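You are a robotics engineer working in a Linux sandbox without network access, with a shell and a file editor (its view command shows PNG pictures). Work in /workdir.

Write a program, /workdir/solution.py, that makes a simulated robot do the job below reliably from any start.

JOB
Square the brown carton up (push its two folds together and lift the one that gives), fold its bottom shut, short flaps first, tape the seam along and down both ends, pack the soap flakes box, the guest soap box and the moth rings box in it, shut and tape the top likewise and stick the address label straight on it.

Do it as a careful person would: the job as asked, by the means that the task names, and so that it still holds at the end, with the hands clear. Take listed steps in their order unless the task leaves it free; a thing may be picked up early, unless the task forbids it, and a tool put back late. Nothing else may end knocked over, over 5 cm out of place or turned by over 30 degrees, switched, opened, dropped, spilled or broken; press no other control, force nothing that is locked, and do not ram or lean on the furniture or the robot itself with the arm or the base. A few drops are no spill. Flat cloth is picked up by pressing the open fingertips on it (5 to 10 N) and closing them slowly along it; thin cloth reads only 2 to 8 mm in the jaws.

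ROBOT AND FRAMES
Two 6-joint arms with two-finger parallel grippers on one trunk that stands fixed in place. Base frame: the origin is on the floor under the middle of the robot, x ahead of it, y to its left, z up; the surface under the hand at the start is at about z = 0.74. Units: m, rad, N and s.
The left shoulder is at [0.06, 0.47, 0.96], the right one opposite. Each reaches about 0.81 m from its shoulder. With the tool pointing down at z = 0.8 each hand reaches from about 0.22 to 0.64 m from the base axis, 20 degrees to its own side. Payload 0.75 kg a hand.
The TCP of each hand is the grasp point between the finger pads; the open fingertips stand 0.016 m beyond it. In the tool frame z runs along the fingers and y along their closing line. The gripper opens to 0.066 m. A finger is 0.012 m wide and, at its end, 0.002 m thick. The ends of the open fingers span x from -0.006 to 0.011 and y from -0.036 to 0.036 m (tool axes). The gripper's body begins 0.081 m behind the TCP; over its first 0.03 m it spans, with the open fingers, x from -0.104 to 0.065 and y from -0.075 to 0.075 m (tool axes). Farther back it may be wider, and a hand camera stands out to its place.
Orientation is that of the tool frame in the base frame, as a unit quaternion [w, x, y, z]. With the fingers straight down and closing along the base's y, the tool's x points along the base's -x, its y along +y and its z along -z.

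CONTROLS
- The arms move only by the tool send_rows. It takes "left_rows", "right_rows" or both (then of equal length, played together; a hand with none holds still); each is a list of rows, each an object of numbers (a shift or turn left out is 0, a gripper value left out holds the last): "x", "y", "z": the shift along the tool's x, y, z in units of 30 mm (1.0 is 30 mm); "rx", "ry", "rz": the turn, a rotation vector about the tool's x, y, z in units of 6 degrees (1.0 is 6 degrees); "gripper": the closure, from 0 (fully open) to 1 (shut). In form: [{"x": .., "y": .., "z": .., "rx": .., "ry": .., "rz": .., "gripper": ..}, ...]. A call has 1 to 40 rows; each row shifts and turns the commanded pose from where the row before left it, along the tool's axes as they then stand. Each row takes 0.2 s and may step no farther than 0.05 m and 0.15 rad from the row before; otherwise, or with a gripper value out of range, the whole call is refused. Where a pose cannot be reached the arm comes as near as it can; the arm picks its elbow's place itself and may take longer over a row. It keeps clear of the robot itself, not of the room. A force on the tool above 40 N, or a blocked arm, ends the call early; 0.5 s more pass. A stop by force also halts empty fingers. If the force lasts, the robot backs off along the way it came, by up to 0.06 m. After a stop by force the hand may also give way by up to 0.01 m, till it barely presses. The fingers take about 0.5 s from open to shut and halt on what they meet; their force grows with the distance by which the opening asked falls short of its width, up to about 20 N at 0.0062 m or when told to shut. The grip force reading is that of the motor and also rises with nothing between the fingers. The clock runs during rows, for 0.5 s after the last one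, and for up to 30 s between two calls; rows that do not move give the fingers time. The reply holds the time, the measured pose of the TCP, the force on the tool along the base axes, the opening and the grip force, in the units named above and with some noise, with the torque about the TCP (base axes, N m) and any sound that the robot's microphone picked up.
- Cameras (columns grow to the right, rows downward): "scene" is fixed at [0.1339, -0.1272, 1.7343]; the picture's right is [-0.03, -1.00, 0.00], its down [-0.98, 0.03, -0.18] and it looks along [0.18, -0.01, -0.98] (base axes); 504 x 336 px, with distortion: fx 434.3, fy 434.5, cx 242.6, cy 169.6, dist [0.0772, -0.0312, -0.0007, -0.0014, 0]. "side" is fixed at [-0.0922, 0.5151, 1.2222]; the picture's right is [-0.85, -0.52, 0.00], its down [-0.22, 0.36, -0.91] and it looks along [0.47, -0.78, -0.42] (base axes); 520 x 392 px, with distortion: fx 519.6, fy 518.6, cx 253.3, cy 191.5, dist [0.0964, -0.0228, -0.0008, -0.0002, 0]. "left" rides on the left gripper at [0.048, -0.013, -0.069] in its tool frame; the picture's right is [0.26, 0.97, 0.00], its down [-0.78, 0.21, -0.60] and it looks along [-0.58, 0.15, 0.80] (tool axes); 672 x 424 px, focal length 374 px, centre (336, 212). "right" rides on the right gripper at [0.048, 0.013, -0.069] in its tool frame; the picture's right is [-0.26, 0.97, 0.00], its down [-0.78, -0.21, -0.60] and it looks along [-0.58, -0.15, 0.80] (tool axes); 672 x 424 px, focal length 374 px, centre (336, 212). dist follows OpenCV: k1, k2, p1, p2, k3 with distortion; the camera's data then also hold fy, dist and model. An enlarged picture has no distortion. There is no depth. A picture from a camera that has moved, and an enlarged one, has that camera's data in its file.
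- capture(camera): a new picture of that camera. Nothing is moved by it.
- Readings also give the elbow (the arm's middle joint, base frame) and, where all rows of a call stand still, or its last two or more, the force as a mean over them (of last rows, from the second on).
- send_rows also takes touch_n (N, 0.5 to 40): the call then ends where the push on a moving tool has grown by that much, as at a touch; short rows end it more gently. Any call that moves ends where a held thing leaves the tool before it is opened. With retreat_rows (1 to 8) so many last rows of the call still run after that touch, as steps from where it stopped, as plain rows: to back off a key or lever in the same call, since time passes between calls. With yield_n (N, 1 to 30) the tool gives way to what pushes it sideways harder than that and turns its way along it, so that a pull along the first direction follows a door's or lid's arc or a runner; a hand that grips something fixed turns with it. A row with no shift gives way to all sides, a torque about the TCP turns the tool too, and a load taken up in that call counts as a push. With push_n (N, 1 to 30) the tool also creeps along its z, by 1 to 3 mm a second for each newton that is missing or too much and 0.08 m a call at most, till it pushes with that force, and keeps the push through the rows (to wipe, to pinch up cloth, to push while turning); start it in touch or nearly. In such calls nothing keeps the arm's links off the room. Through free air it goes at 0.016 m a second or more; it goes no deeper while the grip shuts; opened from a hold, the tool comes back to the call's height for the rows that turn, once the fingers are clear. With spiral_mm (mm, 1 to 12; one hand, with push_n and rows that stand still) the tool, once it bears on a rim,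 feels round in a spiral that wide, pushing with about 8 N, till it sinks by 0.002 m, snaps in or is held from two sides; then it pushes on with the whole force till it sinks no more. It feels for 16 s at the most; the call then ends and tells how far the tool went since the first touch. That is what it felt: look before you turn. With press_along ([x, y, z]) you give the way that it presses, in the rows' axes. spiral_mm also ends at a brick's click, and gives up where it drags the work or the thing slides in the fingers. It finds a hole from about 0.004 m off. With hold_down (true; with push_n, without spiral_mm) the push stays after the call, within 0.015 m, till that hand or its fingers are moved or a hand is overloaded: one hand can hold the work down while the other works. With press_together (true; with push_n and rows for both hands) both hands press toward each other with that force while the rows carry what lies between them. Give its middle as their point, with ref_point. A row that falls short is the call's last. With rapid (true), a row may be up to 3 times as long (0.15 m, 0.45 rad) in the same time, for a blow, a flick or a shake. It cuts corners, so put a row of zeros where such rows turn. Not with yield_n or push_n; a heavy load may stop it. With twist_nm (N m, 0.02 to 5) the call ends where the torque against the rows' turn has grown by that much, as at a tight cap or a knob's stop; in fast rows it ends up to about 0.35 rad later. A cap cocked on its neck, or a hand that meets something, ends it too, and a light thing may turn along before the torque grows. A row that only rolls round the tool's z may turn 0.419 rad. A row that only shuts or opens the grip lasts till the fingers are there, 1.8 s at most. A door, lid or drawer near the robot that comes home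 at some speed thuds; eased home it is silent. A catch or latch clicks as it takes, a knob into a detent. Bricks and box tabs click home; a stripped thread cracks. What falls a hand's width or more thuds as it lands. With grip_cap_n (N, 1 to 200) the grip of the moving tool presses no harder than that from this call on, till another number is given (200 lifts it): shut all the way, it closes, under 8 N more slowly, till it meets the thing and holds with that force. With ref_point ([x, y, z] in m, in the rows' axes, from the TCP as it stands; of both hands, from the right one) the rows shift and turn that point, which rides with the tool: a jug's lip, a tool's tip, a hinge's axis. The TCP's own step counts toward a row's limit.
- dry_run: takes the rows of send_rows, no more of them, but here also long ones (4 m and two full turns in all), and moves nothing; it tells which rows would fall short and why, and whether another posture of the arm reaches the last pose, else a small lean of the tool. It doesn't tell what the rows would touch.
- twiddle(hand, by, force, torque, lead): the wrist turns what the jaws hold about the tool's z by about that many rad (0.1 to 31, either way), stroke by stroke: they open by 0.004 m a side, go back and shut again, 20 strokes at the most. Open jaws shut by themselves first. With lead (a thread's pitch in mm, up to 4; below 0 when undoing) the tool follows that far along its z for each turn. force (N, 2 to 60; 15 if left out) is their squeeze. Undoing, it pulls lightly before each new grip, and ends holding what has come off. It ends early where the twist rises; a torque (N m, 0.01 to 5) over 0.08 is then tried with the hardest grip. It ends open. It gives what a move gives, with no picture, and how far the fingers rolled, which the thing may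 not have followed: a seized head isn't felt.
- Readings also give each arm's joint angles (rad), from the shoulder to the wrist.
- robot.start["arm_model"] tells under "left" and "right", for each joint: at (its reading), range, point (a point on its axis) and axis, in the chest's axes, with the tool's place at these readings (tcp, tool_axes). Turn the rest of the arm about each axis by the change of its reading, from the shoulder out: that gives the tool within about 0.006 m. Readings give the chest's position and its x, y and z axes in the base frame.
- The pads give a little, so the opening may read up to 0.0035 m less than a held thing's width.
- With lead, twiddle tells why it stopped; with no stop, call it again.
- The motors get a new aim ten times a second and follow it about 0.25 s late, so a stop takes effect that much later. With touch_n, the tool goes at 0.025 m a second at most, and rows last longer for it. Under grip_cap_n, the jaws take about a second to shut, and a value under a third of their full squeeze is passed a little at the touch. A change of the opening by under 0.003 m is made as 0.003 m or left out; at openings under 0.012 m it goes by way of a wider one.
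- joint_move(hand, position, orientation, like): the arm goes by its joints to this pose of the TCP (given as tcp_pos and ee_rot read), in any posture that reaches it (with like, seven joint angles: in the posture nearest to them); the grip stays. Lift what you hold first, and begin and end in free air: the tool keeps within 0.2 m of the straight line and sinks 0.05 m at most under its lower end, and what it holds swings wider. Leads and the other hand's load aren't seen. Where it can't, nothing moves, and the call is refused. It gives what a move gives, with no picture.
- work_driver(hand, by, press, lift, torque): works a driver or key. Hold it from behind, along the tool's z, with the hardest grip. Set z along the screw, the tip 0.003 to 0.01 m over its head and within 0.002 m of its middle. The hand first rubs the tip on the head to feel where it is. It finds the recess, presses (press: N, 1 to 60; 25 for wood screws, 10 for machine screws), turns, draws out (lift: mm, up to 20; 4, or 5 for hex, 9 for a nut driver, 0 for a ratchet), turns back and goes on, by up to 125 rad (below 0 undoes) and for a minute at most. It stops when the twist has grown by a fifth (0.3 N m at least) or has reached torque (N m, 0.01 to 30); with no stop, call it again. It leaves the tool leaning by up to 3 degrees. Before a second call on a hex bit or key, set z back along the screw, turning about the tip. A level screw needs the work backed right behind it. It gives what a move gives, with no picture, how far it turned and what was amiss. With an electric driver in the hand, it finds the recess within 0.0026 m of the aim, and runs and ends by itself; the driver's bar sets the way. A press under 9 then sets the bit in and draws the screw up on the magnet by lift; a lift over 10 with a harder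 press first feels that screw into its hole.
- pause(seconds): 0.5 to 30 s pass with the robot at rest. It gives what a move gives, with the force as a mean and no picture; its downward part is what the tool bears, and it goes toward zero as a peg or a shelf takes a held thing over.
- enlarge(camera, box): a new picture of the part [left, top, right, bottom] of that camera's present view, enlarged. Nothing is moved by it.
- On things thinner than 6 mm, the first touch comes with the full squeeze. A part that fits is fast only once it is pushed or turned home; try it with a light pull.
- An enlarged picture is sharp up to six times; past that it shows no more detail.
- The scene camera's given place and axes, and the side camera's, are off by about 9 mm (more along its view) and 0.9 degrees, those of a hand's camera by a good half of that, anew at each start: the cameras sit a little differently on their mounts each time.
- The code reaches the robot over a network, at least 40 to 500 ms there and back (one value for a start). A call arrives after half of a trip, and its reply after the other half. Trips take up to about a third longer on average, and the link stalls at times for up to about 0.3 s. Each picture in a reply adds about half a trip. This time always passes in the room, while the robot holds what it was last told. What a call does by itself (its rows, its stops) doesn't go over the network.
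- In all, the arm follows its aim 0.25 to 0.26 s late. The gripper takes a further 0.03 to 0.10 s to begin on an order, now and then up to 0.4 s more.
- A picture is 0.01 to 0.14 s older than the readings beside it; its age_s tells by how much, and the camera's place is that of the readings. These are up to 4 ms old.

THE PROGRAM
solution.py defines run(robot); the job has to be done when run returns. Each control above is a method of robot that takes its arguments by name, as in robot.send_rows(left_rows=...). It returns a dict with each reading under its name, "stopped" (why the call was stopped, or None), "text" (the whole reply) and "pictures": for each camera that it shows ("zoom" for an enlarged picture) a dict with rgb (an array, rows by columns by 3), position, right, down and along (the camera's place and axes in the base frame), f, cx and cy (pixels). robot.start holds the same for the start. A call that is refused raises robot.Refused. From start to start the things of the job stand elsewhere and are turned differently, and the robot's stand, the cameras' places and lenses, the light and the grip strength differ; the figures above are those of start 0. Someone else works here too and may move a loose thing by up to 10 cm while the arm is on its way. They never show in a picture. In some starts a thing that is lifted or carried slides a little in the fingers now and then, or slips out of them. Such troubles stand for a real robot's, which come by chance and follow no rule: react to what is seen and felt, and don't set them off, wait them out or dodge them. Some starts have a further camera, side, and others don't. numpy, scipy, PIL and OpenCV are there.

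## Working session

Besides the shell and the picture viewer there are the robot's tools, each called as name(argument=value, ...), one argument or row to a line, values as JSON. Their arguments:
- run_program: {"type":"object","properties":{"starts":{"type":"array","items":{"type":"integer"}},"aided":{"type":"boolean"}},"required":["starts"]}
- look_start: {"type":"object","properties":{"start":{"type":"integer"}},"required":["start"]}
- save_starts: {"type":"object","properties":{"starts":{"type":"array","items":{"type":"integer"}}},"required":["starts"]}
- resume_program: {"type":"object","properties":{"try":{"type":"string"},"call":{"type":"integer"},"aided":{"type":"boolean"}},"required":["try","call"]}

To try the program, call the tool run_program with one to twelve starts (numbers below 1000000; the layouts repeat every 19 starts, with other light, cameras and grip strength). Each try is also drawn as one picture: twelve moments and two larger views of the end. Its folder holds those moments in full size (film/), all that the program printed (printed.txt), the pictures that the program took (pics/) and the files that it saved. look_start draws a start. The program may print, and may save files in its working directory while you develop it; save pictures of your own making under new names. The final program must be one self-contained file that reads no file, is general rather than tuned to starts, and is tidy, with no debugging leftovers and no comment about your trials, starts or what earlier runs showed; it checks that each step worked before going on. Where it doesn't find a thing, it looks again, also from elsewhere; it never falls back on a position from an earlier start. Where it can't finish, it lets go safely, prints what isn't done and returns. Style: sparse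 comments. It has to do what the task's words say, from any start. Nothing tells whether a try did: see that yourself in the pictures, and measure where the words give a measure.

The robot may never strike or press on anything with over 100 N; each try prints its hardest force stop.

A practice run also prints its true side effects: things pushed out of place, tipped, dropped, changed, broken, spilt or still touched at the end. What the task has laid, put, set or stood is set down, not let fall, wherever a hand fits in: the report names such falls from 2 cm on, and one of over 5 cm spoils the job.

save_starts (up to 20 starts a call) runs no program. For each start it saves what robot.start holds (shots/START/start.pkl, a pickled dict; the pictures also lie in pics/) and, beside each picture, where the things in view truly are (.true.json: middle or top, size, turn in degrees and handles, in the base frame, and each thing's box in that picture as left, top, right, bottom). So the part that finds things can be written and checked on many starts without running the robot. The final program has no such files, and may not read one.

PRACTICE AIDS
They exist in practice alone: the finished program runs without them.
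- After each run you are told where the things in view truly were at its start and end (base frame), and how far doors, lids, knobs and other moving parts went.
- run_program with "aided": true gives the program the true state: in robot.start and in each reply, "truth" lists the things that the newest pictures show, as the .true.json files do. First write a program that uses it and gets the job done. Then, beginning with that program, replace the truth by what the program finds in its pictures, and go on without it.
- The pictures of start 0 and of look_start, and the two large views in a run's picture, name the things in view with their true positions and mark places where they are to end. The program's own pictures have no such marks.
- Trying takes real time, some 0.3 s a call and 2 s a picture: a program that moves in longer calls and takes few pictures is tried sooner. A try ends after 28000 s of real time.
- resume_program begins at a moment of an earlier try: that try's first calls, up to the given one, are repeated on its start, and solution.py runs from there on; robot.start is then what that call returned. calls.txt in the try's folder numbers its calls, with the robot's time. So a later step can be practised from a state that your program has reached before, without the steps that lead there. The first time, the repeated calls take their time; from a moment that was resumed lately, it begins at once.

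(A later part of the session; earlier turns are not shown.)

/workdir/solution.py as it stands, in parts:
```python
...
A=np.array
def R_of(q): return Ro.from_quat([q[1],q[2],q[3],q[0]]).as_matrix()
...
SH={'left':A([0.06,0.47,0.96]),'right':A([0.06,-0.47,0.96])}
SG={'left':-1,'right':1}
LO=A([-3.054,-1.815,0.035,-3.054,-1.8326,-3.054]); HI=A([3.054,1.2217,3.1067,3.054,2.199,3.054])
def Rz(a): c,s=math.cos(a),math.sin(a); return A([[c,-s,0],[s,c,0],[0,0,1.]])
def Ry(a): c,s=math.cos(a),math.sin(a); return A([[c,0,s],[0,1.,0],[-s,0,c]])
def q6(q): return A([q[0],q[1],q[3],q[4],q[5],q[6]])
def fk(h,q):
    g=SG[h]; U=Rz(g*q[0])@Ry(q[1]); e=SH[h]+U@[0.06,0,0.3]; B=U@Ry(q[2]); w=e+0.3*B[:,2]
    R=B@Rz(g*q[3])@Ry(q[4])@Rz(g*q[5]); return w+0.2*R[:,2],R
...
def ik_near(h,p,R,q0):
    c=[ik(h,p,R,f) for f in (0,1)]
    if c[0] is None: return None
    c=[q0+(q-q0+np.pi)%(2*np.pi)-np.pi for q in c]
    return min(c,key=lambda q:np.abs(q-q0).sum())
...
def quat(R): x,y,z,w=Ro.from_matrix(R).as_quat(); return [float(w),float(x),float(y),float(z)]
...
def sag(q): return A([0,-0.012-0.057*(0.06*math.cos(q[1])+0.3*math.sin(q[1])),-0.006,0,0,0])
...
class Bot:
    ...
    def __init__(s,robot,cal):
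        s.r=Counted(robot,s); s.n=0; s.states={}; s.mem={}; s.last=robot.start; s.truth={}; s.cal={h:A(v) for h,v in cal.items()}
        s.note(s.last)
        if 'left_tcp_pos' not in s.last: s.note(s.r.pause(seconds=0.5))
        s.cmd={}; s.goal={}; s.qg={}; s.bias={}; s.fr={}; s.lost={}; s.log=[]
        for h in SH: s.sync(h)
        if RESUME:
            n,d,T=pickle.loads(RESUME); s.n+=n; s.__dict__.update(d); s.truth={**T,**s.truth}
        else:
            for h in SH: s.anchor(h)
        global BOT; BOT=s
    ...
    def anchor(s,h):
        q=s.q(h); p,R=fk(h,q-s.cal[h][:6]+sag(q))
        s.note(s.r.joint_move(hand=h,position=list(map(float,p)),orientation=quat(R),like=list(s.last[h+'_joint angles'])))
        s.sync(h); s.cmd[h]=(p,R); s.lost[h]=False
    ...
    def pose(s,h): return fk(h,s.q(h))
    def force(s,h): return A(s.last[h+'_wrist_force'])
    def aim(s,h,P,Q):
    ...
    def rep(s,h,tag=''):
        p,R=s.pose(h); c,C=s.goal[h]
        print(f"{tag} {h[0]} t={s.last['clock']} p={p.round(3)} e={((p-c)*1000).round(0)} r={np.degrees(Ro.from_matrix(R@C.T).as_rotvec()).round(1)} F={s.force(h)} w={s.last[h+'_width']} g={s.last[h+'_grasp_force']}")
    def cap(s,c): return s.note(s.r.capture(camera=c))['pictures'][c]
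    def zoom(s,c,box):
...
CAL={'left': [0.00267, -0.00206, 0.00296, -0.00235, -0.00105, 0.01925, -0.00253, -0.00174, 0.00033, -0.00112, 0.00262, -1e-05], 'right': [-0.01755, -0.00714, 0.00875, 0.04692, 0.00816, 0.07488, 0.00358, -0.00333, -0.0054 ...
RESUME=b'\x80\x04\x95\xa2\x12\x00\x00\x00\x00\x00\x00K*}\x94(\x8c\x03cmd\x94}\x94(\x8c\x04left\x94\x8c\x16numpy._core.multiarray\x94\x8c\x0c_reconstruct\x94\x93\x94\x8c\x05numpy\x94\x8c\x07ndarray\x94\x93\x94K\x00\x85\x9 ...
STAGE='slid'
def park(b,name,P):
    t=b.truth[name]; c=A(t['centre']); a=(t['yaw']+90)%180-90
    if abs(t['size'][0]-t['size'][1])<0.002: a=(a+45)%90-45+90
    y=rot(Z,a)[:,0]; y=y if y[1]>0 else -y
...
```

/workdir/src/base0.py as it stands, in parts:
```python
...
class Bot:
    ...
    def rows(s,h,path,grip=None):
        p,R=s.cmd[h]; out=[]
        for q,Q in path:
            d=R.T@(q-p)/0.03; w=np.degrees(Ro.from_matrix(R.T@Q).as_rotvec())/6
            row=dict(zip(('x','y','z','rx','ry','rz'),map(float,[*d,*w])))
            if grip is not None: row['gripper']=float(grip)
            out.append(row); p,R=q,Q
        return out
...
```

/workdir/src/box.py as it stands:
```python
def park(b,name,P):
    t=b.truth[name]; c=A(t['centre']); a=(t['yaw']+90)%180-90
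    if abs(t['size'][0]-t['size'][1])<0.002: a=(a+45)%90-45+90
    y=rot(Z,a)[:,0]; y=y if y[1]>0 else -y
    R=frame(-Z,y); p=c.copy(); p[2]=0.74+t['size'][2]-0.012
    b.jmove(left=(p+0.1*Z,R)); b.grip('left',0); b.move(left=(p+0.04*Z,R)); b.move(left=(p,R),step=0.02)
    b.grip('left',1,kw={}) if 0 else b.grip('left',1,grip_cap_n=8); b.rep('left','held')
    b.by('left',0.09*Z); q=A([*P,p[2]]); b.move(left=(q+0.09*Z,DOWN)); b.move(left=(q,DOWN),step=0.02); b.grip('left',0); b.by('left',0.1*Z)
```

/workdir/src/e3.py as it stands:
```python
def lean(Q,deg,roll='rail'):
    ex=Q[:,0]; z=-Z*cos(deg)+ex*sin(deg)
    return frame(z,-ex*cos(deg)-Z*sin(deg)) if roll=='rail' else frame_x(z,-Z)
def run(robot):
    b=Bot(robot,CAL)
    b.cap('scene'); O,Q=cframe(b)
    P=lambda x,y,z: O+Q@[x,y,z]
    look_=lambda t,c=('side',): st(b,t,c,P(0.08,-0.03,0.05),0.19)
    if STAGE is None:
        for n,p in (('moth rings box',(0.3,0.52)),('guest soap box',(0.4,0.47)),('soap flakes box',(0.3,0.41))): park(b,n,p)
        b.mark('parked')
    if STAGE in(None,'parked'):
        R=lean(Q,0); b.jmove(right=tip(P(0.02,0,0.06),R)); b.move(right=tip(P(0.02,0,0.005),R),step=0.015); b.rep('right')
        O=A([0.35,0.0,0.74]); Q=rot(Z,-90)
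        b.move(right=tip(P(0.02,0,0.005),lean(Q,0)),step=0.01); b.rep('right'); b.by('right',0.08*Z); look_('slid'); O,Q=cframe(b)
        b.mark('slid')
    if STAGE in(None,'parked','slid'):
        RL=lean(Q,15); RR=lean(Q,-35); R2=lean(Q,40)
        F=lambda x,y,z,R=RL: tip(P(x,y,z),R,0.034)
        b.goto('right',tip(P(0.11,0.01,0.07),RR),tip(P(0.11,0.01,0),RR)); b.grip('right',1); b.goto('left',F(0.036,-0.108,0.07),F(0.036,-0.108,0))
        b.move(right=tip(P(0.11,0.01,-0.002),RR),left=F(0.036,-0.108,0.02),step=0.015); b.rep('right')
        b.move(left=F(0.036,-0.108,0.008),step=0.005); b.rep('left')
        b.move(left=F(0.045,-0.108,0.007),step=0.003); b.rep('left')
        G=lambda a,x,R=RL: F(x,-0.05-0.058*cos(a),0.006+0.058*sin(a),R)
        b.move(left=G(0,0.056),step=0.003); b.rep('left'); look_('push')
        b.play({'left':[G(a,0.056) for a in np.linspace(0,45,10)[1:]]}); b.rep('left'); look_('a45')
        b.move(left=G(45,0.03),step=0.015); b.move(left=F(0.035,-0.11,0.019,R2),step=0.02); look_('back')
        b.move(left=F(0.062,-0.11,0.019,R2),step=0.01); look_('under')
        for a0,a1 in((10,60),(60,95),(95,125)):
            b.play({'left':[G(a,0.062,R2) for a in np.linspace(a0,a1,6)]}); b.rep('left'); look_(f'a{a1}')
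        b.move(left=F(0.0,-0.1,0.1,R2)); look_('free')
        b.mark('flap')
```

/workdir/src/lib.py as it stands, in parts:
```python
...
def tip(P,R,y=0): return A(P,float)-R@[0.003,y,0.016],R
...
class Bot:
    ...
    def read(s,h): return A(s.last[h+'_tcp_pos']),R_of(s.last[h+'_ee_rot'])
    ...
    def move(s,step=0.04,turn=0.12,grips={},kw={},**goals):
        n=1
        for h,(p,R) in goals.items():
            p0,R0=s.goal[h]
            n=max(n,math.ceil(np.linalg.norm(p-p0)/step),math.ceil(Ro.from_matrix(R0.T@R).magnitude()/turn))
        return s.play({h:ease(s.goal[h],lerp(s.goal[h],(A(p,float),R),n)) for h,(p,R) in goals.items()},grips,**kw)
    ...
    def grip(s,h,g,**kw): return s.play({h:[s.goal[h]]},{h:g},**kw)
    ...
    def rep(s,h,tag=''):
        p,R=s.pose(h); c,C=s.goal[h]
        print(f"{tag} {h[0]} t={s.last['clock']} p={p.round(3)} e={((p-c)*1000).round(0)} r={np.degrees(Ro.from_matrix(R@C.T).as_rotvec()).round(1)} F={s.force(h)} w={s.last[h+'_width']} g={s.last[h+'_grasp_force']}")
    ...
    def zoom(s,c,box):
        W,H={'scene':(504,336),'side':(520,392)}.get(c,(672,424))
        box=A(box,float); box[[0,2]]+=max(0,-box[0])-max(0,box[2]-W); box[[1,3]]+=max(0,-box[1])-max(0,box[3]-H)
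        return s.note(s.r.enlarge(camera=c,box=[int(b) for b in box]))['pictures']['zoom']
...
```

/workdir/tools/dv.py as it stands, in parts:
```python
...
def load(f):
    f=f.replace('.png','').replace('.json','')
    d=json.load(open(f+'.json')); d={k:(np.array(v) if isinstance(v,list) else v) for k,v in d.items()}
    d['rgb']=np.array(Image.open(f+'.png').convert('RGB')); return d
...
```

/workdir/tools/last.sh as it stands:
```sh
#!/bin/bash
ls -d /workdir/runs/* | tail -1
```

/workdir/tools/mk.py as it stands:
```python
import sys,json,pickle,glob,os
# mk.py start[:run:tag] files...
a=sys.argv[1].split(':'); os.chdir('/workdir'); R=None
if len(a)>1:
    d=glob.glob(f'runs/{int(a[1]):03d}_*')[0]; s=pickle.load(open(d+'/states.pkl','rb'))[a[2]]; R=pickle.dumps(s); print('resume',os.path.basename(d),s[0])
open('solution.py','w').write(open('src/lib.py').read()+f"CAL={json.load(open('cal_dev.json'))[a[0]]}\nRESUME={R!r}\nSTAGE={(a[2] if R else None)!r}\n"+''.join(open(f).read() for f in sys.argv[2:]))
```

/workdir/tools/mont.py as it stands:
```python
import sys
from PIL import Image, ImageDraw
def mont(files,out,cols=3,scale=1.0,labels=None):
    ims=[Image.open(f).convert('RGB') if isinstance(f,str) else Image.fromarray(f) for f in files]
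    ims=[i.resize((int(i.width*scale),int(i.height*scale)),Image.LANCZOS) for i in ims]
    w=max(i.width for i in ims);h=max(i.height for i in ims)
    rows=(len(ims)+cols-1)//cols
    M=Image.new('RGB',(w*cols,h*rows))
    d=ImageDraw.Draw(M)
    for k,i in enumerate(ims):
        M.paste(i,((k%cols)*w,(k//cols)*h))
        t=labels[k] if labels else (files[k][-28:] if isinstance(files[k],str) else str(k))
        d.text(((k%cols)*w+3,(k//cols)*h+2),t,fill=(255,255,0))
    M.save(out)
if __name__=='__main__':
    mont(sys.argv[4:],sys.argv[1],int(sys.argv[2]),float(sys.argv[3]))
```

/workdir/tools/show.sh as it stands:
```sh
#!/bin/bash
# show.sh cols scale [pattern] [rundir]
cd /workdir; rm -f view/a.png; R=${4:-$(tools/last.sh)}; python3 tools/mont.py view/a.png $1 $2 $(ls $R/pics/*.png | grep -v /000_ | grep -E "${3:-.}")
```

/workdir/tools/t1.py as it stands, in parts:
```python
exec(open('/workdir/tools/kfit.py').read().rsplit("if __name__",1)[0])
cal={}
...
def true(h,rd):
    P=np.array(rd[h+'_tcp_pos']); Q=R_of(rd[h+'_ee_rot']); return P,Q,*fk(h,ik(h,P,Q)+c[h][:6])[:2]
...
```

resume_program(
  try="029_start6",
  call=42,
  aided=true,
)

```text
start 6: the program ran to its end; ended at 110 s after 34 calls; force stops 0; side effects: parcel back is still touched; picture: runs/032_start6/film.png
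truly, at the start (base frame, m): brown carton middle [0.375, -0.055, 0.742], turned -94.0 degrees; soap flakes box middle [0.381, 0.119, 0.77], turned -148.0 degrees; brown carton inside top [0.333, -0.052, 0.818], turned -94.0 degrees; guest soap box middle [0.365, 0.24, 0.76], turned 172.0 degrees; moth rings box middle [0.243, 0.165, 0.771], turned -102.0 degrees; address label middle [0.513, 0.165, 0.815], turned -86.0 degrees; brown carton left wall middle [0.377, -0.025, 0.748], turned to 2.0 degrees (shut 90.0, open 0.0); brown carton left bottom flap middle [0.295, -0.02, 0.748], turned to 0.0 degrees (shut 90.0, open 0.0); brown carton front bottom flap middle [0.289, -0.05, 0.742], turned to 0.0 degrees (shut 90.0, open 0.0); brown carton back wall middle [0.366, -0.205, 0.751], turned to 178.0 degrees (shut 90.0, open 0.0); brown carton left top flap middle [0.46, -0.031, 0.748], turned to 0.0 degrees (shut 90.0, open 0.0); brown carton back bottom flap middle [0.279, -0.199, 0.751], turned to 0.0 degrees (shut 90.0, open 0.0); brown carton front top flap middle [0.462, -0.061, 0.742], turned to 0.0 degrees (shut 90.0, open 0.0); brown carton right wall middle [0.364, -0.235, 0.744], turned to 2.0 degrees (shut 90.0, open 0.0); brown carton back top flap middle [0.452, -0.211, 0.751], turned to 0.0 degrees (shut 90.0, open 0.0); brown carton right bottom flap middle [0.281, -0.229, 0.744], turned to -0.0 degrees (shut 90.0, open 0.0)
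truly, at the end (base frame, m): soap flakes box middle [0.301, 0.411, 0.77], turned -89.0 degrees; brown carton inside top [0.311, -0.003, 0.822], turned -86.0 degrees; guest soap box middle [0.404, 0.472, 0.76], turned 90.0 degrees; moth rings box middle [0.302, 0.521, 0.771], turned -90.0 degrees; address label middle [0.513, 0.165, 0.815], turned -86.0 degrees; brown carton back wall middle [0.364, -0.147, 0.749], turned to 178.0 degrees (shut 90.0, open 0.0); brown carton right wall middle [0.366, -0.177, 0.742], turned to 2.0 degrees (shut 90.0, open 0.0); brown carton back top flap middle [0.45, -0.141, 0.749], turned to 0.0 degrees (shut 90.0, open 0.0); brown carton right top flap middle [0.448, -0.171, 0.742], turned to 0.0 degrees (shut 90.0, open 0.0); brown carton back bottom flap middle [0.278, -0.154, 0.75], turned to -1.3 degrees (shut 90.0, open 0.0); brown carton right bottom flap middle [0.284, -0.183, 0.742], turned to 0.0 degrees (shut 90.0, open 0.0); brown carton left bottom flap middle [0.269, 0.026, 0.753], turned to 0.2 degrees (shut 90.0, open 0.0); brown carton front bottom flap middle [0.267, -0.004, 0.745], turned to -0.1 degrees (shut 90.0, open 0.0); brown carton front top flap middle [0.439, 0.009, 0.745], turned to 0.0 degrees (shut 90.0, open 0.0); brown carton left wall middle [0.351, 0.032, 0.753], turned to 2.0 degrees (shut 90.0, open 0.0); brown carton left top flap middle [0.433, 0.038, 0.753], turned to 0.0 degrees (shut 90.0, open 0.0)
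truly, parts that move: brown carton left wall turns from 90 (shut) to 0 (open) degrees: 2 at the start, 2 to 2 on the way, 2 at the end; brown carton left bottom flap turns from 90 (shut) to 0 (open) degrees: 0 at the start, 0 to 0.4 on the way, 0.2 at the end; brown carton front bottom flap turns from 90 (shut) to 0 (open) degrees: 0 at the start, -0.1 to 0 on the way, -0.1 at the end; brown carton back wall turns from 90 (shut) to 0 (open) degrees: 178 at the start, 178 to 178 on the way, 178 at the end; brown carton left top flap turns from 90 (shut) to 0 (open) degrees: 0 at the start, 0 to 0 on the way, 0 at the end; brown carton back bottom flap turns from 90 (shut) to 0 (open) degrees: 0 at the start, -1.3 to 0.4 on the way, -1.3 at the end; brown carton front top flap turns from 90 (shut) to 0 (open) degrees: 0 at the start, 0 to 0 on the way, 0 at the end; brown carton right wall turns from 90 (shut) to 0 (open) degrees: 2 at the start, 2 to 2 on the way, 2 at the end
 r t=77.8 p=[ 0.371 -0.119  0.766] e=[ 6.  4. 15.] r=[ 1.2 -1.1 -0.2] F=[-10.2  -8.5  19.3] w=0.0 g=24.2
 l t=79.5 p=[ 0.247 -0.066  0.776] e=[-2. -1.  3.] r=[-0.2  0.1 -0.4] F=[ 0.2 -1.3  3. ] w=0.066 g=0.2
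 l t=81.3 p=[ 0.248 -0.072  0.772] e=[-0.  2.  1.] r=[0.2 0.  0.2] F=[-5.8 13.2  2.5] w=0.066 g=0.1
 l t=83.1 p=[ 0.246 -0.082  0.771] e=[-2.  2.  1.] r=[0.3 0.2 0.5] F=[-5.5 14.5  2.4] w=0.066 g=0.0
push | C None None None | in [0.311, -0.004, 0.822] -86.0 | BB=0.4 BT=0.0 FB=-0.1 FT=0.0 LB=0.4 LT=0.0 RB=-0.0 RT=0.0 RW=2.0
 l t=87.1 p=[ 0.265 -0.083  0.805] e=[-0.  2. -6.] r=[0.7 0.1 0.1] F=[-1.   1.4 -5. ] w=0.066 g=0.1
a45 | C None None None | in [0.311, -0.004, 0.822] -86.0 | BB=-1.3 BT=0.0 FB=-0.1 FT=0.0 LB=0.2 LT=0.0 RB=0.0 RT=0.0 RW=2.0
back | C None None None | in [0.311, -0.004, 0.822] -86.0 | BB=-1.3 BT=0.0 FB=-0.1 FT=0.0 LB=0.2 LT=0.0 RB=0.0 RT=0.0 RW=2.0
under | C None None None | in [0.311, -0.004, 0.822] -86.0 | BB=-1.3 BT=0.0 FB=-0.1 FT=0.0 LB=0.2 LT=0.0 RB=0.0 RT=0.0 RW=2.0
 l t=97.8 p=[ 0.277 -0.077  0.826] e=[-1.  2. -5.] r=[ 0.5  0.3 -0.1] F=[-1.2  1.4 -4.8] w=0.066 g=0.0
a60 | C None None None | in [0.311, -0.004, 0.822] -86.0 | BB=-1.3 BT=0.0 FB=-0.1 FT=0.0 LB=0.2 LT=0.0 RB=0.0 RT=0.0 RW=2.0
 l t=101.0 p=[ 0.312 -0.079  0.84 ] e=[0. 1. 2.] r=[-0.  -0.3 -0.2] F=[-5.7  8.4  1.7] w=0.066 g=0.1
a95 | C None None None | in [0.311, -0.003, 0.822] -86.0 | BB=-1.3 BT=0.0 FB=-0.1 FT=0.0 LB=0.2 LT=0.0 RB=0.0 RT=0.0 RW=2.0
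 l t=104.2 p=[ 0.339 -0.08   0.83 ] e=[-0.  1.  3.] r=[ 0.1 -0.2 -0.1] F=[-6.6  8.   2.8] w=0.066 g=0.0
a125 | C None None None | in [0.311, -0.003, 0.822] -86.0 | BB=-1.3 BT=0.0 FB=-0.1 FT=0.0 LB=0.2 LT=0.0 RB=0.0 RT=0.0 RW=2.0
free | C None None None | in [0.311, -0.003, 0.822] -86.0 | BB=-1.3 BT=0.0 FB=-0.1 FT=0.0 LB=0.2 LT=0.0 RB=0.0 RT=0.0 RW=2.0
MARK flap 76
```

```bash
cd /workdir && tools/show.sh 4 0.6 zoom
```

```text
(no output)
```

View /workdir/view/a.png

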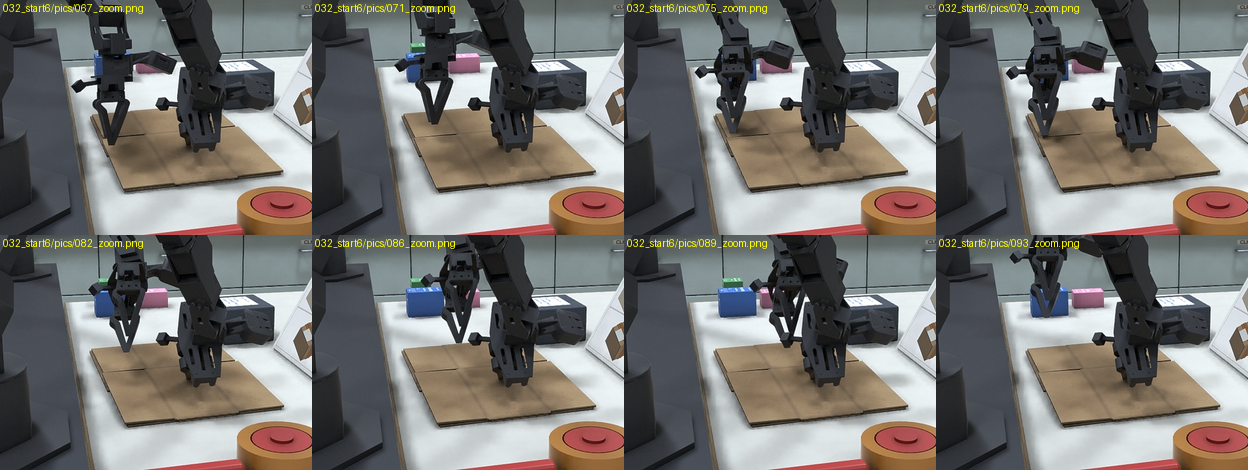

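```bash
cd /workdir && python3 - <<'EOF'
s=open('src/e3.py').read()
s=s.replace("RR=lean(Q,-35);","RR=lean(Q,-30,'cam');").replace("tip(P(0.11,0.01,0.07),RR),tip(P(0.11,0.01,0),RR)); b.grip('right',1)","tip(P(0.085,0.025,0.07),RR),tip(P(0.085,0.025,0),RR)); b.grip('right',0)").replace("tip(P(0.11,0.01,-0.002),RR)","tip(P(0.085,0.025,-0.002),RR)")
s=s.replace("""b.move(left=F(0.036,-0.108,0.008),step=0.005); b.rep('left')""","""b.move(left=F(0.039,-0.108,0.009),step=0.005); b.rep('left'); b.zoom('left',[150,150,450,424]); look_('on')""")
s=s.replace("b.rep('left'); look_('push')","b.rep('left'); b.zoom('left',[150,150,450,424]); look_('push')")
open('src/e3.py','w').write(s)
EOF
python3 tools/mk.py 6:29:slid src/box.py src/e3.py
```

```text
resume 029_start6 42
```

resume_program(
  try="029_start6",
  call=42,
  aided=true,
)

```text
start 6: the program crashed; ended at 74 s after 4 calls; force stops 0; side effects: none; picture: runs/033_start6/film.png
truly, at the start (base frame, m): brown carton middle [0.375, -0.055, 0.742], turned -94.0 degrees; soap flakes box middle [0.381, 0.119, 0.77], turned -148.0 degrees; brown carton inside top [0.333, -0.052, 0.818], turned -94.0 degrees; guest soap box middle [0.365, 0.24, 0.76], turned 172.0 degrees; moth rings box middle [0.243, 0.165, 0.771], turned -102.0 degrees; address label middle [0.513, 0.165, 0.815], turned -86.0 degrees; brown carton left wall middle [0.377, -0.025, 0.748], turned to 2.0 degrees (shut 90.0, open 0.0); brown carton left bottom flap middle [0.295, -0.02, 0.748], turned to 0.0 degrees (shut 90.0, open 0.0); brown carton front bottom flap middle [0.289, -0.05, 0.742], turned to 0.0 degrees (shut 90.0, open 0.0); brown carton back wall middle [0.366, -0.205, 0.751], turned to 178.0 degrees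 (shut 90.0, open 0.0); brown carton left top flap middle [0.46, -0.031, 0.748], turned to 0.0 degrees (shut 90.0, open 0.0); brown carton back bottom flap middle [0.279, -0.199, 0.751], turned to 0.0 degrees (shut 90.0, open 0.0); brown carton front top flap middle [0.462, -0.061, 0.742], turned to 0.0 degrees (shut 90.0, open 0.0); brown carton right wall middle [0.364, -0.235, 0.744], turned to 2.0 degrees (shut 90.0, open 0.0); brown carton back top flap middle [0.452, -0.211, 0.751], turned to 0.0 degrees (shut 90.0, open 0.0); brown carton right bottom flap middle [0.281, -0.229, 0.744], turned to -0.0 degrees (shut 90.0, open 0.0)
truly, at the end (base frame, m): soap flakes box middle [0.301, 0.411, 0.77], turned -89.0 degrees; brown carton inside top [0.314, -0.002, 0.818], turned -92.0 degrees; guest soap box middle [0.404, 0.472, 0.76], turned 90.0 degrees; moth rings box middle [0.302, 0.521, 0.771], turned -90.0 degrees; address label middle [0.513, 0.165, 0.815], turned -86.0 degrees; brown carton back wall middle [0.351, -0.153, 0.751], turned to 178.0 degrees (shut 90.0, open 0.0); brown carton back top flap middle [0.438, -0.156, 0.751], turned to 0.0 degrees (shut 90.0, open 0.0); brown carton right wall middle [0.35, -0.183, 0.744], turned to 2.0 degrees (shut 90.0, open 0.0); brown carton right top flap middle [0.433, -0.186, 0.744], turned to -0.0 degrees (shut 90.0, open 0.0); brown carton front top flap middle [0.443, -0.006, 0.742], turned to 0.0 degrees (shut 90.0, open 0.0); brown carton left wall middle [0.357, 0.027, 0.748], turned to 2.0 degrees (shut 90.0, open 0.0); brown carton back bottom flap middle [0.265, -0.15, 0.751], turned to 0.0 degrees (shut 90.0, open 0.0); brown carton left top flap middle [0.44, 0.024, 0.748], turned to 0.0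 degrees (shut 90.0, open 0.0); brown carton right bottom flap middle [0.268, -0.18, 0.744], turned to -0.0 degrees (shut 90.0, open 0.0); brown carton front bottom flap middle [0.27, 0.0, 0.742], turned to 0.0 degrees (shut 90.0, open 0.0); brown carton left bottom flap middle [0.275, 0.03, 0.748], turned to 0.0 degrees (shut 90.0, open 0.0)
truly, parts that move: brown carton left wall turns from 90 (shut) to 0 (open) degrees: 2 at the start, 2 to 2 on the way, 2 at the end; brown carton left bottom flap turns from 90 (shut) to 0 (open) degrees: 0 at the start, 0 to 0 on the way, 0 at the end; brown carton front bottom flap turns from 90 (shut) to 0 (open) degrees: 0 at the start, 0 to 0 on the way, 0 at the end; brown carton back wall turns from 90 (shut) to 0 (open) degrees: 178 at the start, 178 to 178 on the way, 178 at the end; brown carton left top flap turns from 90 (shut) to 0 (open) degrees: 0 at the start, 0 to 0 on the way, 0 at the end; brown carton back bottom flap turns from 90 (shut) to 0 (open) degrees: 0 at the start, 0 to 0 on the way, 0 at the end; brown carton front top flap turns from 90 (shut) to 0 (open) degrees: 0 at the start, 0 to 0 on the way, 0 at the end; brown carton right wall turns from 90 (shut) to 0 (open) degrees: 2 at the start, 2 to 2 on the way, 2 at the end
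Traceback (most recent call last):
  File "solution.py", line 243, in run
    b.goto('right',tip(P(0.085,0.025,0.07),RR),tip(P(0.085,0.025,0),RR)); b.grip('right',0); b.goto('left',F(0.036,-0.108,0.07),F(0.036,-0.108,0))
                                                                                             ~~~~~~^^^^^^^^^^^^^^^^^^^^^^^^^^^^^^^^^^^^^^^^^^^^^^^
  File "solution.py", line 173, in goto
    r=s.note(s.r.joint_move(hand=h,position=list(map(float,p)),orientation=quat(R),like=list(map(float,np.insert(qc,2,0)))))
             ~~~~~~~~~~~~~~^^^^^^^^^^^^^^^^^^^^^^^^^^^^^^^^^^^^^^^^^^^^^^^^^^^^^^^^^^^^^^^^^^^^^^^^^^^^^^^^^^^^^^^^^^^^^^^^
  File "solution.py", line 62, in f
    r=getattr(s.r,k)(**kw); s.b.n+=1; open('texts.txt','a').write(f'--- {s.b.n} {k}\n'+r['text']+'\n'); return r
Refused: it found no way there; nothing moved
```

```bash
cd /workdir && tools/show.sh 4 0.6 zoom
```

```text
Traceback (most recent call last):
  File "/workdir/tools/mont.py", line 16, in <module>
    mont(sys.argv[4:],sys.argv[1],int(sys.argv[2]),float(sys.argv[3]))
    ~~~~^^^^^^^^^^^^^^^^^^^^^^^^^^^^^^^^^^^^^^^^^^^^^^^^^^^^^^^^^^^^^^
  File "/workdir/tools/mont.py", line 6, in mont
    w=max(i.width for i in ims);h=max(i.height for i in ims)
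ValueError: max() iterable argument is empty
```

View /workdir/view/a.png

```text
The path /workdir/view/a.png does not exist. Please provide a valid path.
```

```bash
cd /workdir && cat > src/geo.py <<'EOF'
def block(lo,hi,step=0.014):
    g=[np.linspace(a,c,max(2,math.ceil((c-a)/step)+1)) for a,c in zip(lo,hi)]
    P=np.stack(np.meshgrid(*g),-1).reshape(-1,3)
    return P[((P==A(lo))|(P==A(hi))).any(1)]
def hand_points(h,width):
    P=[block((-0.033,-0.075,-0.1),(0.027,0.075,-0.075)),block((0.035,SG[h]*0.013-0.011,-0.088),(0.057,SG[h]*0.013+0.011,-0.068)),
       block((-0.104,-0.022,-0.125),(-0.055,0.022,-0.085)),block((-0.055,-0.02,-0.125),(-0.03,0.02,-0.1)),block((-0.033,-0.035,-0.225),(0.03,0.035,-0.1),0.02)]
    for d in np.linspace(0,0.084,8):
        k=min(d,0.064); x0,x1=-0.001-0.42*k,0.008+0.31*k
        P.append([(x,s*(width/2+y),0.016-d) for s in(-1,1) for x in np.linspace(x0,x1,3) for y in(0.087*k,0.002+0.42*k)])
    return np.vstack(P)
def arm_points(h,q,width):
    p,R=fk(h,q); w=p-0.2*R[:,2]; e=SH[h]+Rz(SG[h]*q[0])@Ry(q[1])@[0.06,0,0.3]
    return p+hand_points(h,width)@R.T,np.linspace(w,e,12)
EOF
cat > tools/fake.py <<'EOF'
# offline kinematic dry run of solution.py: fake.py [run:tag]   (truth frozen at what the resume state / start 6 holds)
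import sys,os,pickle,numpy as np,traceback
from scipy.spatial import cKDTree
os.chdir('/workdir'); G={'__name__':'x'}; src=open('solution.py').read(); geo=open('src/geo.py').read(); os.makedirs('/tmp/fake',exist_ok=True); os.chdir('/tmp/fake')
exec(compile(src,'solution.py','exec'),G)
if 'arm_points' not in G: exec(geo,G)
globals().update({k:v for k,v in G.items() if k[0]!='_'})
class Fake:
    class Refused(Exception): pass
    def __init__(s):
        s.w={'left':.066,'right':.066}; s.seen=set(); s.tr=[]
        if RESUME: n,d,T=pickle.loads(RESUME); s.q={h:d['qg'][h]-A(CAL[h][:6]) for h in SH}; s.c=dict(d['cmd']); s.w.update(d['mem'].get('w',{}))
        else:
            S=pickle.load(open('/workdir/shots/6/start.pkl','rb')); s.q={h:q6(S[h+'_joint angles']) for h in SH}; s.c={h:fk(h,s.q[h]) for h in SH}
            import json,glob
            for f in glob.glob('/workdir/shots/6/**/*.true.json',recursive=True):
                d=json.load(open(f)); s.tr+=d if isinstance(d,list) else d['things']
        s.start=s.reply()
    def reply(s):
        r={'text':'','stopped':None,'clock':0,'truth':s.tr}
        pic=dict(position=A([0,0,2.]),right=X,down=Y,along=-Z,f=400,cx=200,cy=200,rgb=np.zeros((336,504,3),np.uint8)); r['pictures']={c:pic for c in('scene','side','left','right','zoom')}
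        for h in SH:
            p,R=fk(h,s.q[h]); r.update({h+'_tcp_pos':p,h+'_ee_rot':quat(R),h+'_joint angles':list(np.insert(s.q[h],2,0)),h+'_wrist_force':[0,0,0],h+'_moment':[0,0,0],h+'_width':s.w[h],h+'_grasp_force':0})
        return r
    def check(s):
        line=[f.lineno for f in traceback.extract_stack() if f.filename=='solution.py' and f.name not in('f','play','move','by','grip','goto','jmove','<lambda>')][-1]
        qt={h:G['BOT'].qg[h] if 0 else s.q[h]+A(CAL[h][:6]) for h in SH}; P={h:arm_points(h,qt[h],s.w[h]) for h in SH}
        def say(k,v): 
            if (line,k) not in s.seen or v<s.low[line,k]-0.003: s.seen.add((line,k)); s.__dict__.setdefault('low',{})[line,k]=v; W[line,k]=v
        T=cKDTree(P['left'][0]); d=min(T.query(P['right'][0])[0].min(),T.query(P['right'][1])[0].min()-.04,cKDTree(P['right'][0]).query(P['left'][1])[0].min()-.04)
        if d<0.025: say('hands',d)
        for h in SH:
            p=arm_points(h,s.q[h],s.w[h])[0]; k=np.maximum(p[:,0]-0.175,p[:,2]-0.832).min()
            if k<0.012: say(h+' keepout',k)
            p=P[h][0]; far=np.linalg.norm(p-fk(h,qt[h])[0],axis=1)>0.055
            if p[far,2].min()<0.748: say(h+' table',p[far,2].min()-0.74)
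            m=min((s.q[h]-LO).min(),(HI-s.q[h]).min())
            if m<0.06: say(h+' limit',m)
    def send_rows(s,left_rows=(),right_rows=(),**kw):
        for i in range(max(len(left_rows),len(right_rows))):
            for h,rows in(('left',left_rows),('right',right_rows)):
                if rows:
                    r=rows[i]; p,R=s.c[h]; s.c[h]=p+R@A([r['x'],r['y'],r['z']])*.03,R@Ro.from_rotvec(np.radians(6*A([r['rx'],r['ry'],r['rz']]))).as_matrix()
                    q=ik_near(h,*s.c[h],s.q[h]); assert q is not None,'reach'; s.q[h]=q-sag(q)
                    if 'gripper' in r: s.w[h]=.066*(1-r['gripper'])
            s.check()
        return s.reply()
    def joint_move(s,hand,position,orientation,like):
        s.c[hand]=A(position),R_of(orientation); q=ik_near(hand,*s.c[hand],q6(like)); q0=s.q[hand]
        for t in np.linspace(0,1,10): s.q[hand]=q0+(q-sag(q)-q0)*t; s.check() if 'BOT' in G else 0
        return s.reply()
    def __getattr__(s,k):
        if k in('pause','capture','enlarge'): return lambda **kw: s.reply()
        raise AttributeError(k)
W={}; G['print']=lambda *a,**k:None
try: G['run'](Fake()); print('fake ok')
except Exception as e: print('FAKE FAIL',[ (f.lineno,f.line[:90]) for f in traceback.extract_tb(e.__traceback__) if f.filename=='solution.py'][:2],repr(e)[:200])
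L=src.split('\n')
for (l,k),v in W.items(): print(f'{k} {v*1000:.0f} @{l}: {L[l-1].strip()[:100]}')
EOF
cat > tools/b.sh <<'EOF'
#!/bin/bash
cd /workdir; python3 tools/mk.py "$@" && python3 tools/fake.py
EOF
chmod +x tools/b.sh; tools/b.sh 6:29:slid src/box.py src/e3.py
```

```text
resume 029_start6 42
fake ok
hands 7 @243: b.goto('right',tip(P(0.085,0.025,0.07),RR),tip(P(0.085,0.025,0),RR)); b.grip('right',0); b.goto('lef
hands 7 @244: b.move(right=tip(P(0.085,0.025,-0.002),RR),left=F(0.036,-0.108,0.02),step=0.015); b.rep('right')
hands 8 @245: b.move(left=F(0.039,-0.108,0.009),step=0.005); b.rep('left'); b.zoom('left',[150,150,450,424]); look
hands 8 @246: b.move(left=F(0.045,-0.108,0.007),step=0.003); b.rep('left')
hands 8 @248: b.move(left=G(0,0.056),step=0.003); b.rep('left'); b.zoom('left',[150,150,450,424]); look_('push')
hands 3 @249: b.play({'left':[G(a,0.056) for a in np.linspace(0,45,10)[1:]]}); b.rep('left'); look_('a45')
hands 5 @250: b.move(left=G(45,0.03),step=0.015); b.move(left=F(0.035,-0.11,0.019,R2),step=0.02); look_('back')
hands 13 @251: b.move(left=F(0.062,-0.11,0.019,R2),step=0.01); look_('under')
hands 2 @253: b.play({'left':[G(a,0.062,R2) for a in np.linspace(a0,a1,6)]}); b.rep('left'); look_(f'a{a1}')
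hands 19 @254: b.move(left=F(0.0,-0.1,0.1,R2)); look_('free')
```

```bash
cd /workdir && sed -i "s/RR=lean(Q,-30,'cam')/RR=lean(Q,-45,'cam')/; s/P(0.085,0.025,/P(0.095,0.03,/g; s/(95,125))/(95,110))/" src/e3.py && tools/b.sh 6:29:slid src/box.py src/e3.py
```

```text
resume 029_start6 42
fake ok
right table 7 @244: b.move(right=tip(P(0.095,0.03,-0.002),RR),left=F(0.036,-0.108,0.02),step=0.015); b.rep('right')
right table 7 @245: b.move(left=F(0.039,-0.108,0.009),step=0.005); b.rep('left'); b.zoom('left',[150,150,450,424]); look
right table 7 @246: b.move(left=F(0.045,-0.108,0.007),step=0.003); b.rep('left')
right table 7 @248: b.move(left=G(0,0.056),step=0.003); b.rep('left'); b.zoom('left',[150,150,450,424]); look_('push')
hands 20 @248: b.move(left=G(0,0.056),step=0.003); b.rep('left'); b.zoom('left',[150,150,450,424]); look_('push')
hands 13 @249: b.play({'left':[G(a,0.056) for a in np.linspace(0,45,10)[1:]]}); b.rep('left'); look_('a45')
right table 7 @249: b.play({'left':[G(a,0.056) for a in np.linspace(0,45,10)[1:]]}); b.rep('left'); look_('a45')
right table 7 @250: b.move(left=G(45,0.03),step=0.015); b.move(left=F(0.035,-0.11,0.019,R2),step=0.02); look_('back')
right table 7 @251: b.move(left=F(0.062,-0.11,0.019,R2),step=0.01); look_('under')
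right table 7 @253: b.play({'left':[G(a,0.062,R2) for a in np.linspace(a0,a1,6)]}); b.rep('left'); look_(f'a{a1}')
hands 18 @253: b.play({'left':[G(a,0.062,R2) for a in np.linspace(a0,a1,6)]}); b.rep('left'); look_(f'a{a1}')
right table 7 @254: b.move(left=F(0.0,-0.1,0.1,R2)); look_('free')
```

```bash
cd /workdir && sed -i "s/np.linspace(0,45,10)/np.linspace(0,38,9)/; s/G(45,0.03)/G(38,0.03)/" src/e3.py && tools/b.sh 6:29:slid src/box.py src/e3.py | grep -v table
```

```text
resume 029_start6 42
fake ok
hands 20 @248: b.move(left=G(0,0.056),step=0.003); b.rep('left'); b.zoom('left',[150,150,450,424]); look_('push')
hands 13 @249: b.play({'left':[G(a,0.056) for a in np.linspace(0,38,9)[1:]]}); b.rep('left'); look_('a45')
hands 18 @253: b.play({'left':[G(a,0.062,R2) for a in np.linspace(a0,a1,6)]}); b.rep('left'); look_(f'a{a1}')
```

resume_program(
  try="029_start6",
  call=42,
  aided=true,
)

```text
start 6: the program ran to its end; ended at 112 s after 38 calls; force stops 0; side effects: parcel back is still touched; parcel back top is still touched; picture: runs/034_start6/film.png
truly, at the start (base frame, m): brown carton middle [0.375, -0.055, 0.742], turned -94.0 degrees; soap flakes box middle [0.381, 0.119, 0.77], turned -148.0 degrees; brown carton inside top [0.333, -0.052, 0.818], turned -94.0 degrees; guest soap box middle [0.365, 0.24, 0.76], turned 172.0 degrees; moth rings box middle [0.243, 0.165, 0.771], turned -102.0 degrees; address label middle [0.513, 0.165, 0.815], turned -86.0 degrees; brown carton left wall middle [0.377, -0.025, 0.748], turned to 2.0 degrees (shut 90.0, open 0.0); brown carton left bottom flap middle [0.295, -0.02, 0.748], turned to 0.0 degrees (shut 90.0, open 0.0); brown carton front bottom flap middle [0.289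, -0.05, 0.742], turned to 0.0 degrees (shut 90.0, open 0.0); brown carton back wall middle [0.366, -0.205, 0.751], turned to 178.0 degrees (shut 90.0, open 0.0); brown carton left top flap middle [0.46, -0.031, 0.748], turned to 0.0 degrees (shut 90.0, open 0.0); brown carton back bottom flap middle [0.279, -0.199, 0.751], turned to 0.0 degrees (shut 90.0, open 0.0); brown carton front top flap middle [0.462, -0.061, 0.742], turned to 0.0 degrees (shut 90.0, open 0.0); brown carton right wall middle [0.364, -0.235, 0.744], turned to 2.0 degrees (shut 90.0, open 0.0); brown carton back top flap middle [0.452, -0.211, 0.751], turned to 0.0 degrees (shut 90.0, open 0.0); brown carton right bottom flap middle [0.281, -0.229, 0.744], turned to -0.0 degrees (shut 90.0, open 0.0)
truly, at the end (base frame, m): soap flakes box middle [0.301, 0.411, 0.77], turned -89.0 degrees; brown carton inside top [0.31, -0.005, 0.818], turned -88.0 degrees; guest soap box middle [0.404, 0.472, 0.76], turned 90.0 degrees; moth rings box middle [0.302, 0.521, 0.771], turned -90.0 degrees; address label middle [0.513, 0.165, 0.815], turned -86.0 degrees; brown carton back wall middle [0.356, -0.154, 0.751], turned to 178.0 degrees (shut 90.0, open 0.0); brown carton back top flap middle [0.443, -0.152, 0.751], turned to 0.4 degrees (shut 90.0, open 0.0); brown carton right top flap middle [0.44, -0.182, 0.744], turned to -0.0 degrees (shut 90.0, open 0.0); brown carton right wall middle [0.357, -0.184, 0.744], turned to 2.0 degrees (shut 90.0, open 0.0); brown carton front top flap middle [0.439, -0.002, 0.742], turned to 0.0 degrees (shut 90.0, open 0.0); brown carton left bottom flap middle [0.269, 0.024, 0.748], turned to 0.0 degrees (shut 90.0, open 0.0); brown carton front bottom flap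 middle [0.266, -0.007, 0.742], turned to 0.0 degrees (shut 90.0, open 0.0); brown carton left wall middle [0.351, 0.026, 0.748], turned to 2.0 degrees (shut 90.0, open 0.0); brown carton left top flap middle [0.434, 0.028, 0.748], turned to 0.0 degrees (shut 90.0, open 0.0); brown carton back bottom flap middle [0.27, -0.156, 0.751], turned to -0.4 degrees (shut 90.0, open 0.0); brown carton right bottom flap middle [0.275, -0.186, 0.744], turned to -0.1 degrees (shut 90.0, open 0.0)
truly, parts that move: brown carton left wall turns from 90 (shut) to 0 (open) degrees: 2 at the start, 2 to 2 on the way, 2 at the end; brown carton left bottom flap turns from 90 (shut) to 0 (open) degrees: 0 at the start, 0 to 0 on the way, 0 at the end; brown carton front bottom flap turns from 90 (shut) to 0 (open) degrees: 0 at the start, 0 to 0 on the way, 0 at the end; brown carton back wall turns from 90 (shut) to 0 (open) degrees: 178 at the start, 178 to 178 on the way, 178 at the end; brown carton left top flap turns from 90 (shut) to 0 (open) degrees: 0 at the start, 0 to 0 on the way, 0 at the end; brown carton back bottom flap turns from 90 (shut) to 0 (open) degrees: 0 at the start, -0.4 to 0.5 on the way, -0.4 at the end; brown carton front top flap turns from 90 (shut) to 0 (open) degrees: 0 at the start, 0 to 0 on the way, 0 at the end; brown carton right wall turns from 90 (shut) to 0 (open) degrees: 2 at the start, 2 to 2 on the way, 2 at the end
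 r t=78.8 p=[ 0.393 -0.103  0.77 ] e=[10.  6. 19.] r=[ 1.8 -0.7 -1.6] F=[-4.6 -3.5 17.1] w=0.066 g=0.1
 l t=80.5 p=[ 0.248 -0.069  0.777] e=[-1. -2.  3.] r=[-0.5 -0.1 -0.5] F=[-2.9  9.9  3.2] w=0.066 g=0.0
on | C None None None | in [0.317, 0.001, 0.818] -92.0 | BB=0.0 BT=0.4 FB=0.0 FT=0.0 LB=0.0 LT=0.0 RB=-0.0 RT=-0.0 RW=2.0
 l t=83.8 p=[ 0.248 -0.073  0.774] e=[-0.  0.  2.] r=[0.1 0.4 0.2] F=[-4.8 14.6  3.8] w=0.066 g=0.1
 l t=85.6 p=[ 0.246 -0.083  0.771] e=[-2.  2.  1.] r=[ 0.5  0.1 -0.1] F=[-5.1 14.2  1.8] w=0.066 g=0.0
push | C None None None | in [0.31, -0.005, 0.818] -89.0 | BB=0.5 BT=0.4 FB=0.0 FT=0.0 LB=0.0 LT=0.0 RB=-0.1 RT=-0.0 RW=2.0
 l t=89.4 p=[ 0.261 -0.082  0.8  ] e=[ 0.  3. -6.] r=[0.7 0.  0.1] F=[-1.2  1.2 -3.4] w=0.066 g=0.1
a45 | C None None None | in [0.31, -0.005, 0.818] -88.0 | BB=-0.4 BT=0.4 FB=0.0 FT=0.0 LB=0.0 LT=0.0 RB=-0.1 RT=-0.0 RW=2.0
back | C None None None | in [0.31, -0.005, 0.818] -88.0 | BB=-0.4 BT=0.4 FB=0.0 FT=0.0 LB=0.0 LT=0.0 RB=-0.1 RT=-0.0 RW=2.0
under | C None None None | in [0.31, -0.005, 0.818] -88.0 | BB=-0.4 BT=0.4 FB=0.0 FT=0.0 LB=0.0 LT=0.0 RB=-0.1 RT=-0.0 RW=2.0
 l t=100.0 p=[ 0.277 -0.077  0.826] e=[-0.  2. -4.] r=[ 0.5  0.1 -0.2] F=[-0.5  0.6 -3.5] w=0.066 g=0.1
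a60 | C None None None | in [0.31, -0.005, 0.818] -88.0 | BB=-0.4 BT=0.4 FB=0.0 FT=0.0 LB=0.0 LT=0.0 RB=-0.1 RT=-0.0 RW=2.0
 l t=103.2 p=[ 0.312 -0.079  0.841] e=[1. 1. 3.] r=[ 0.1 -0.1 -0.2] F=[-5.5  8.5  1.6] w=0.066 g=0.1
a95 | C None None None | in [0.31, -0.005, 0.818] -88.0 | BB=-0.4 BT=0.4 FB=0.0 FT=0.0 LB=0.0 LT=0.0 RB=-0.1 RT=-0.0 RW=2.0
 l t=106.3 p=[ 0.326 -0.079  0.837] e=[0. 1. 2.] r=[ 0.1 -0.3 -0.2] F=[-6.2  7.8  1.2] w=0.066 g=0.0
a110 | C None None None | in [0.31, -0.005, 0.818] -88.0 | BB=-0.4 BT=0.4 FB=0.0 FT=0.0 LB=0.0 LT=0.0 RB=-0.1 RT=-0.0 RW=2.0
free | C None None None | in [0.31, -0.005, 0.818] -88.0 | BB=-0.4 BT=0.4 FB=0.0 FT=0.0 LB=0.0 LT=0.0 RB=-0.1 RT=-0.0 RW=2.0
MARK flap 80
```

```bash
cd /workdir && tools/show.sh 4 0.6 zoom
```

```text
(no output)
```

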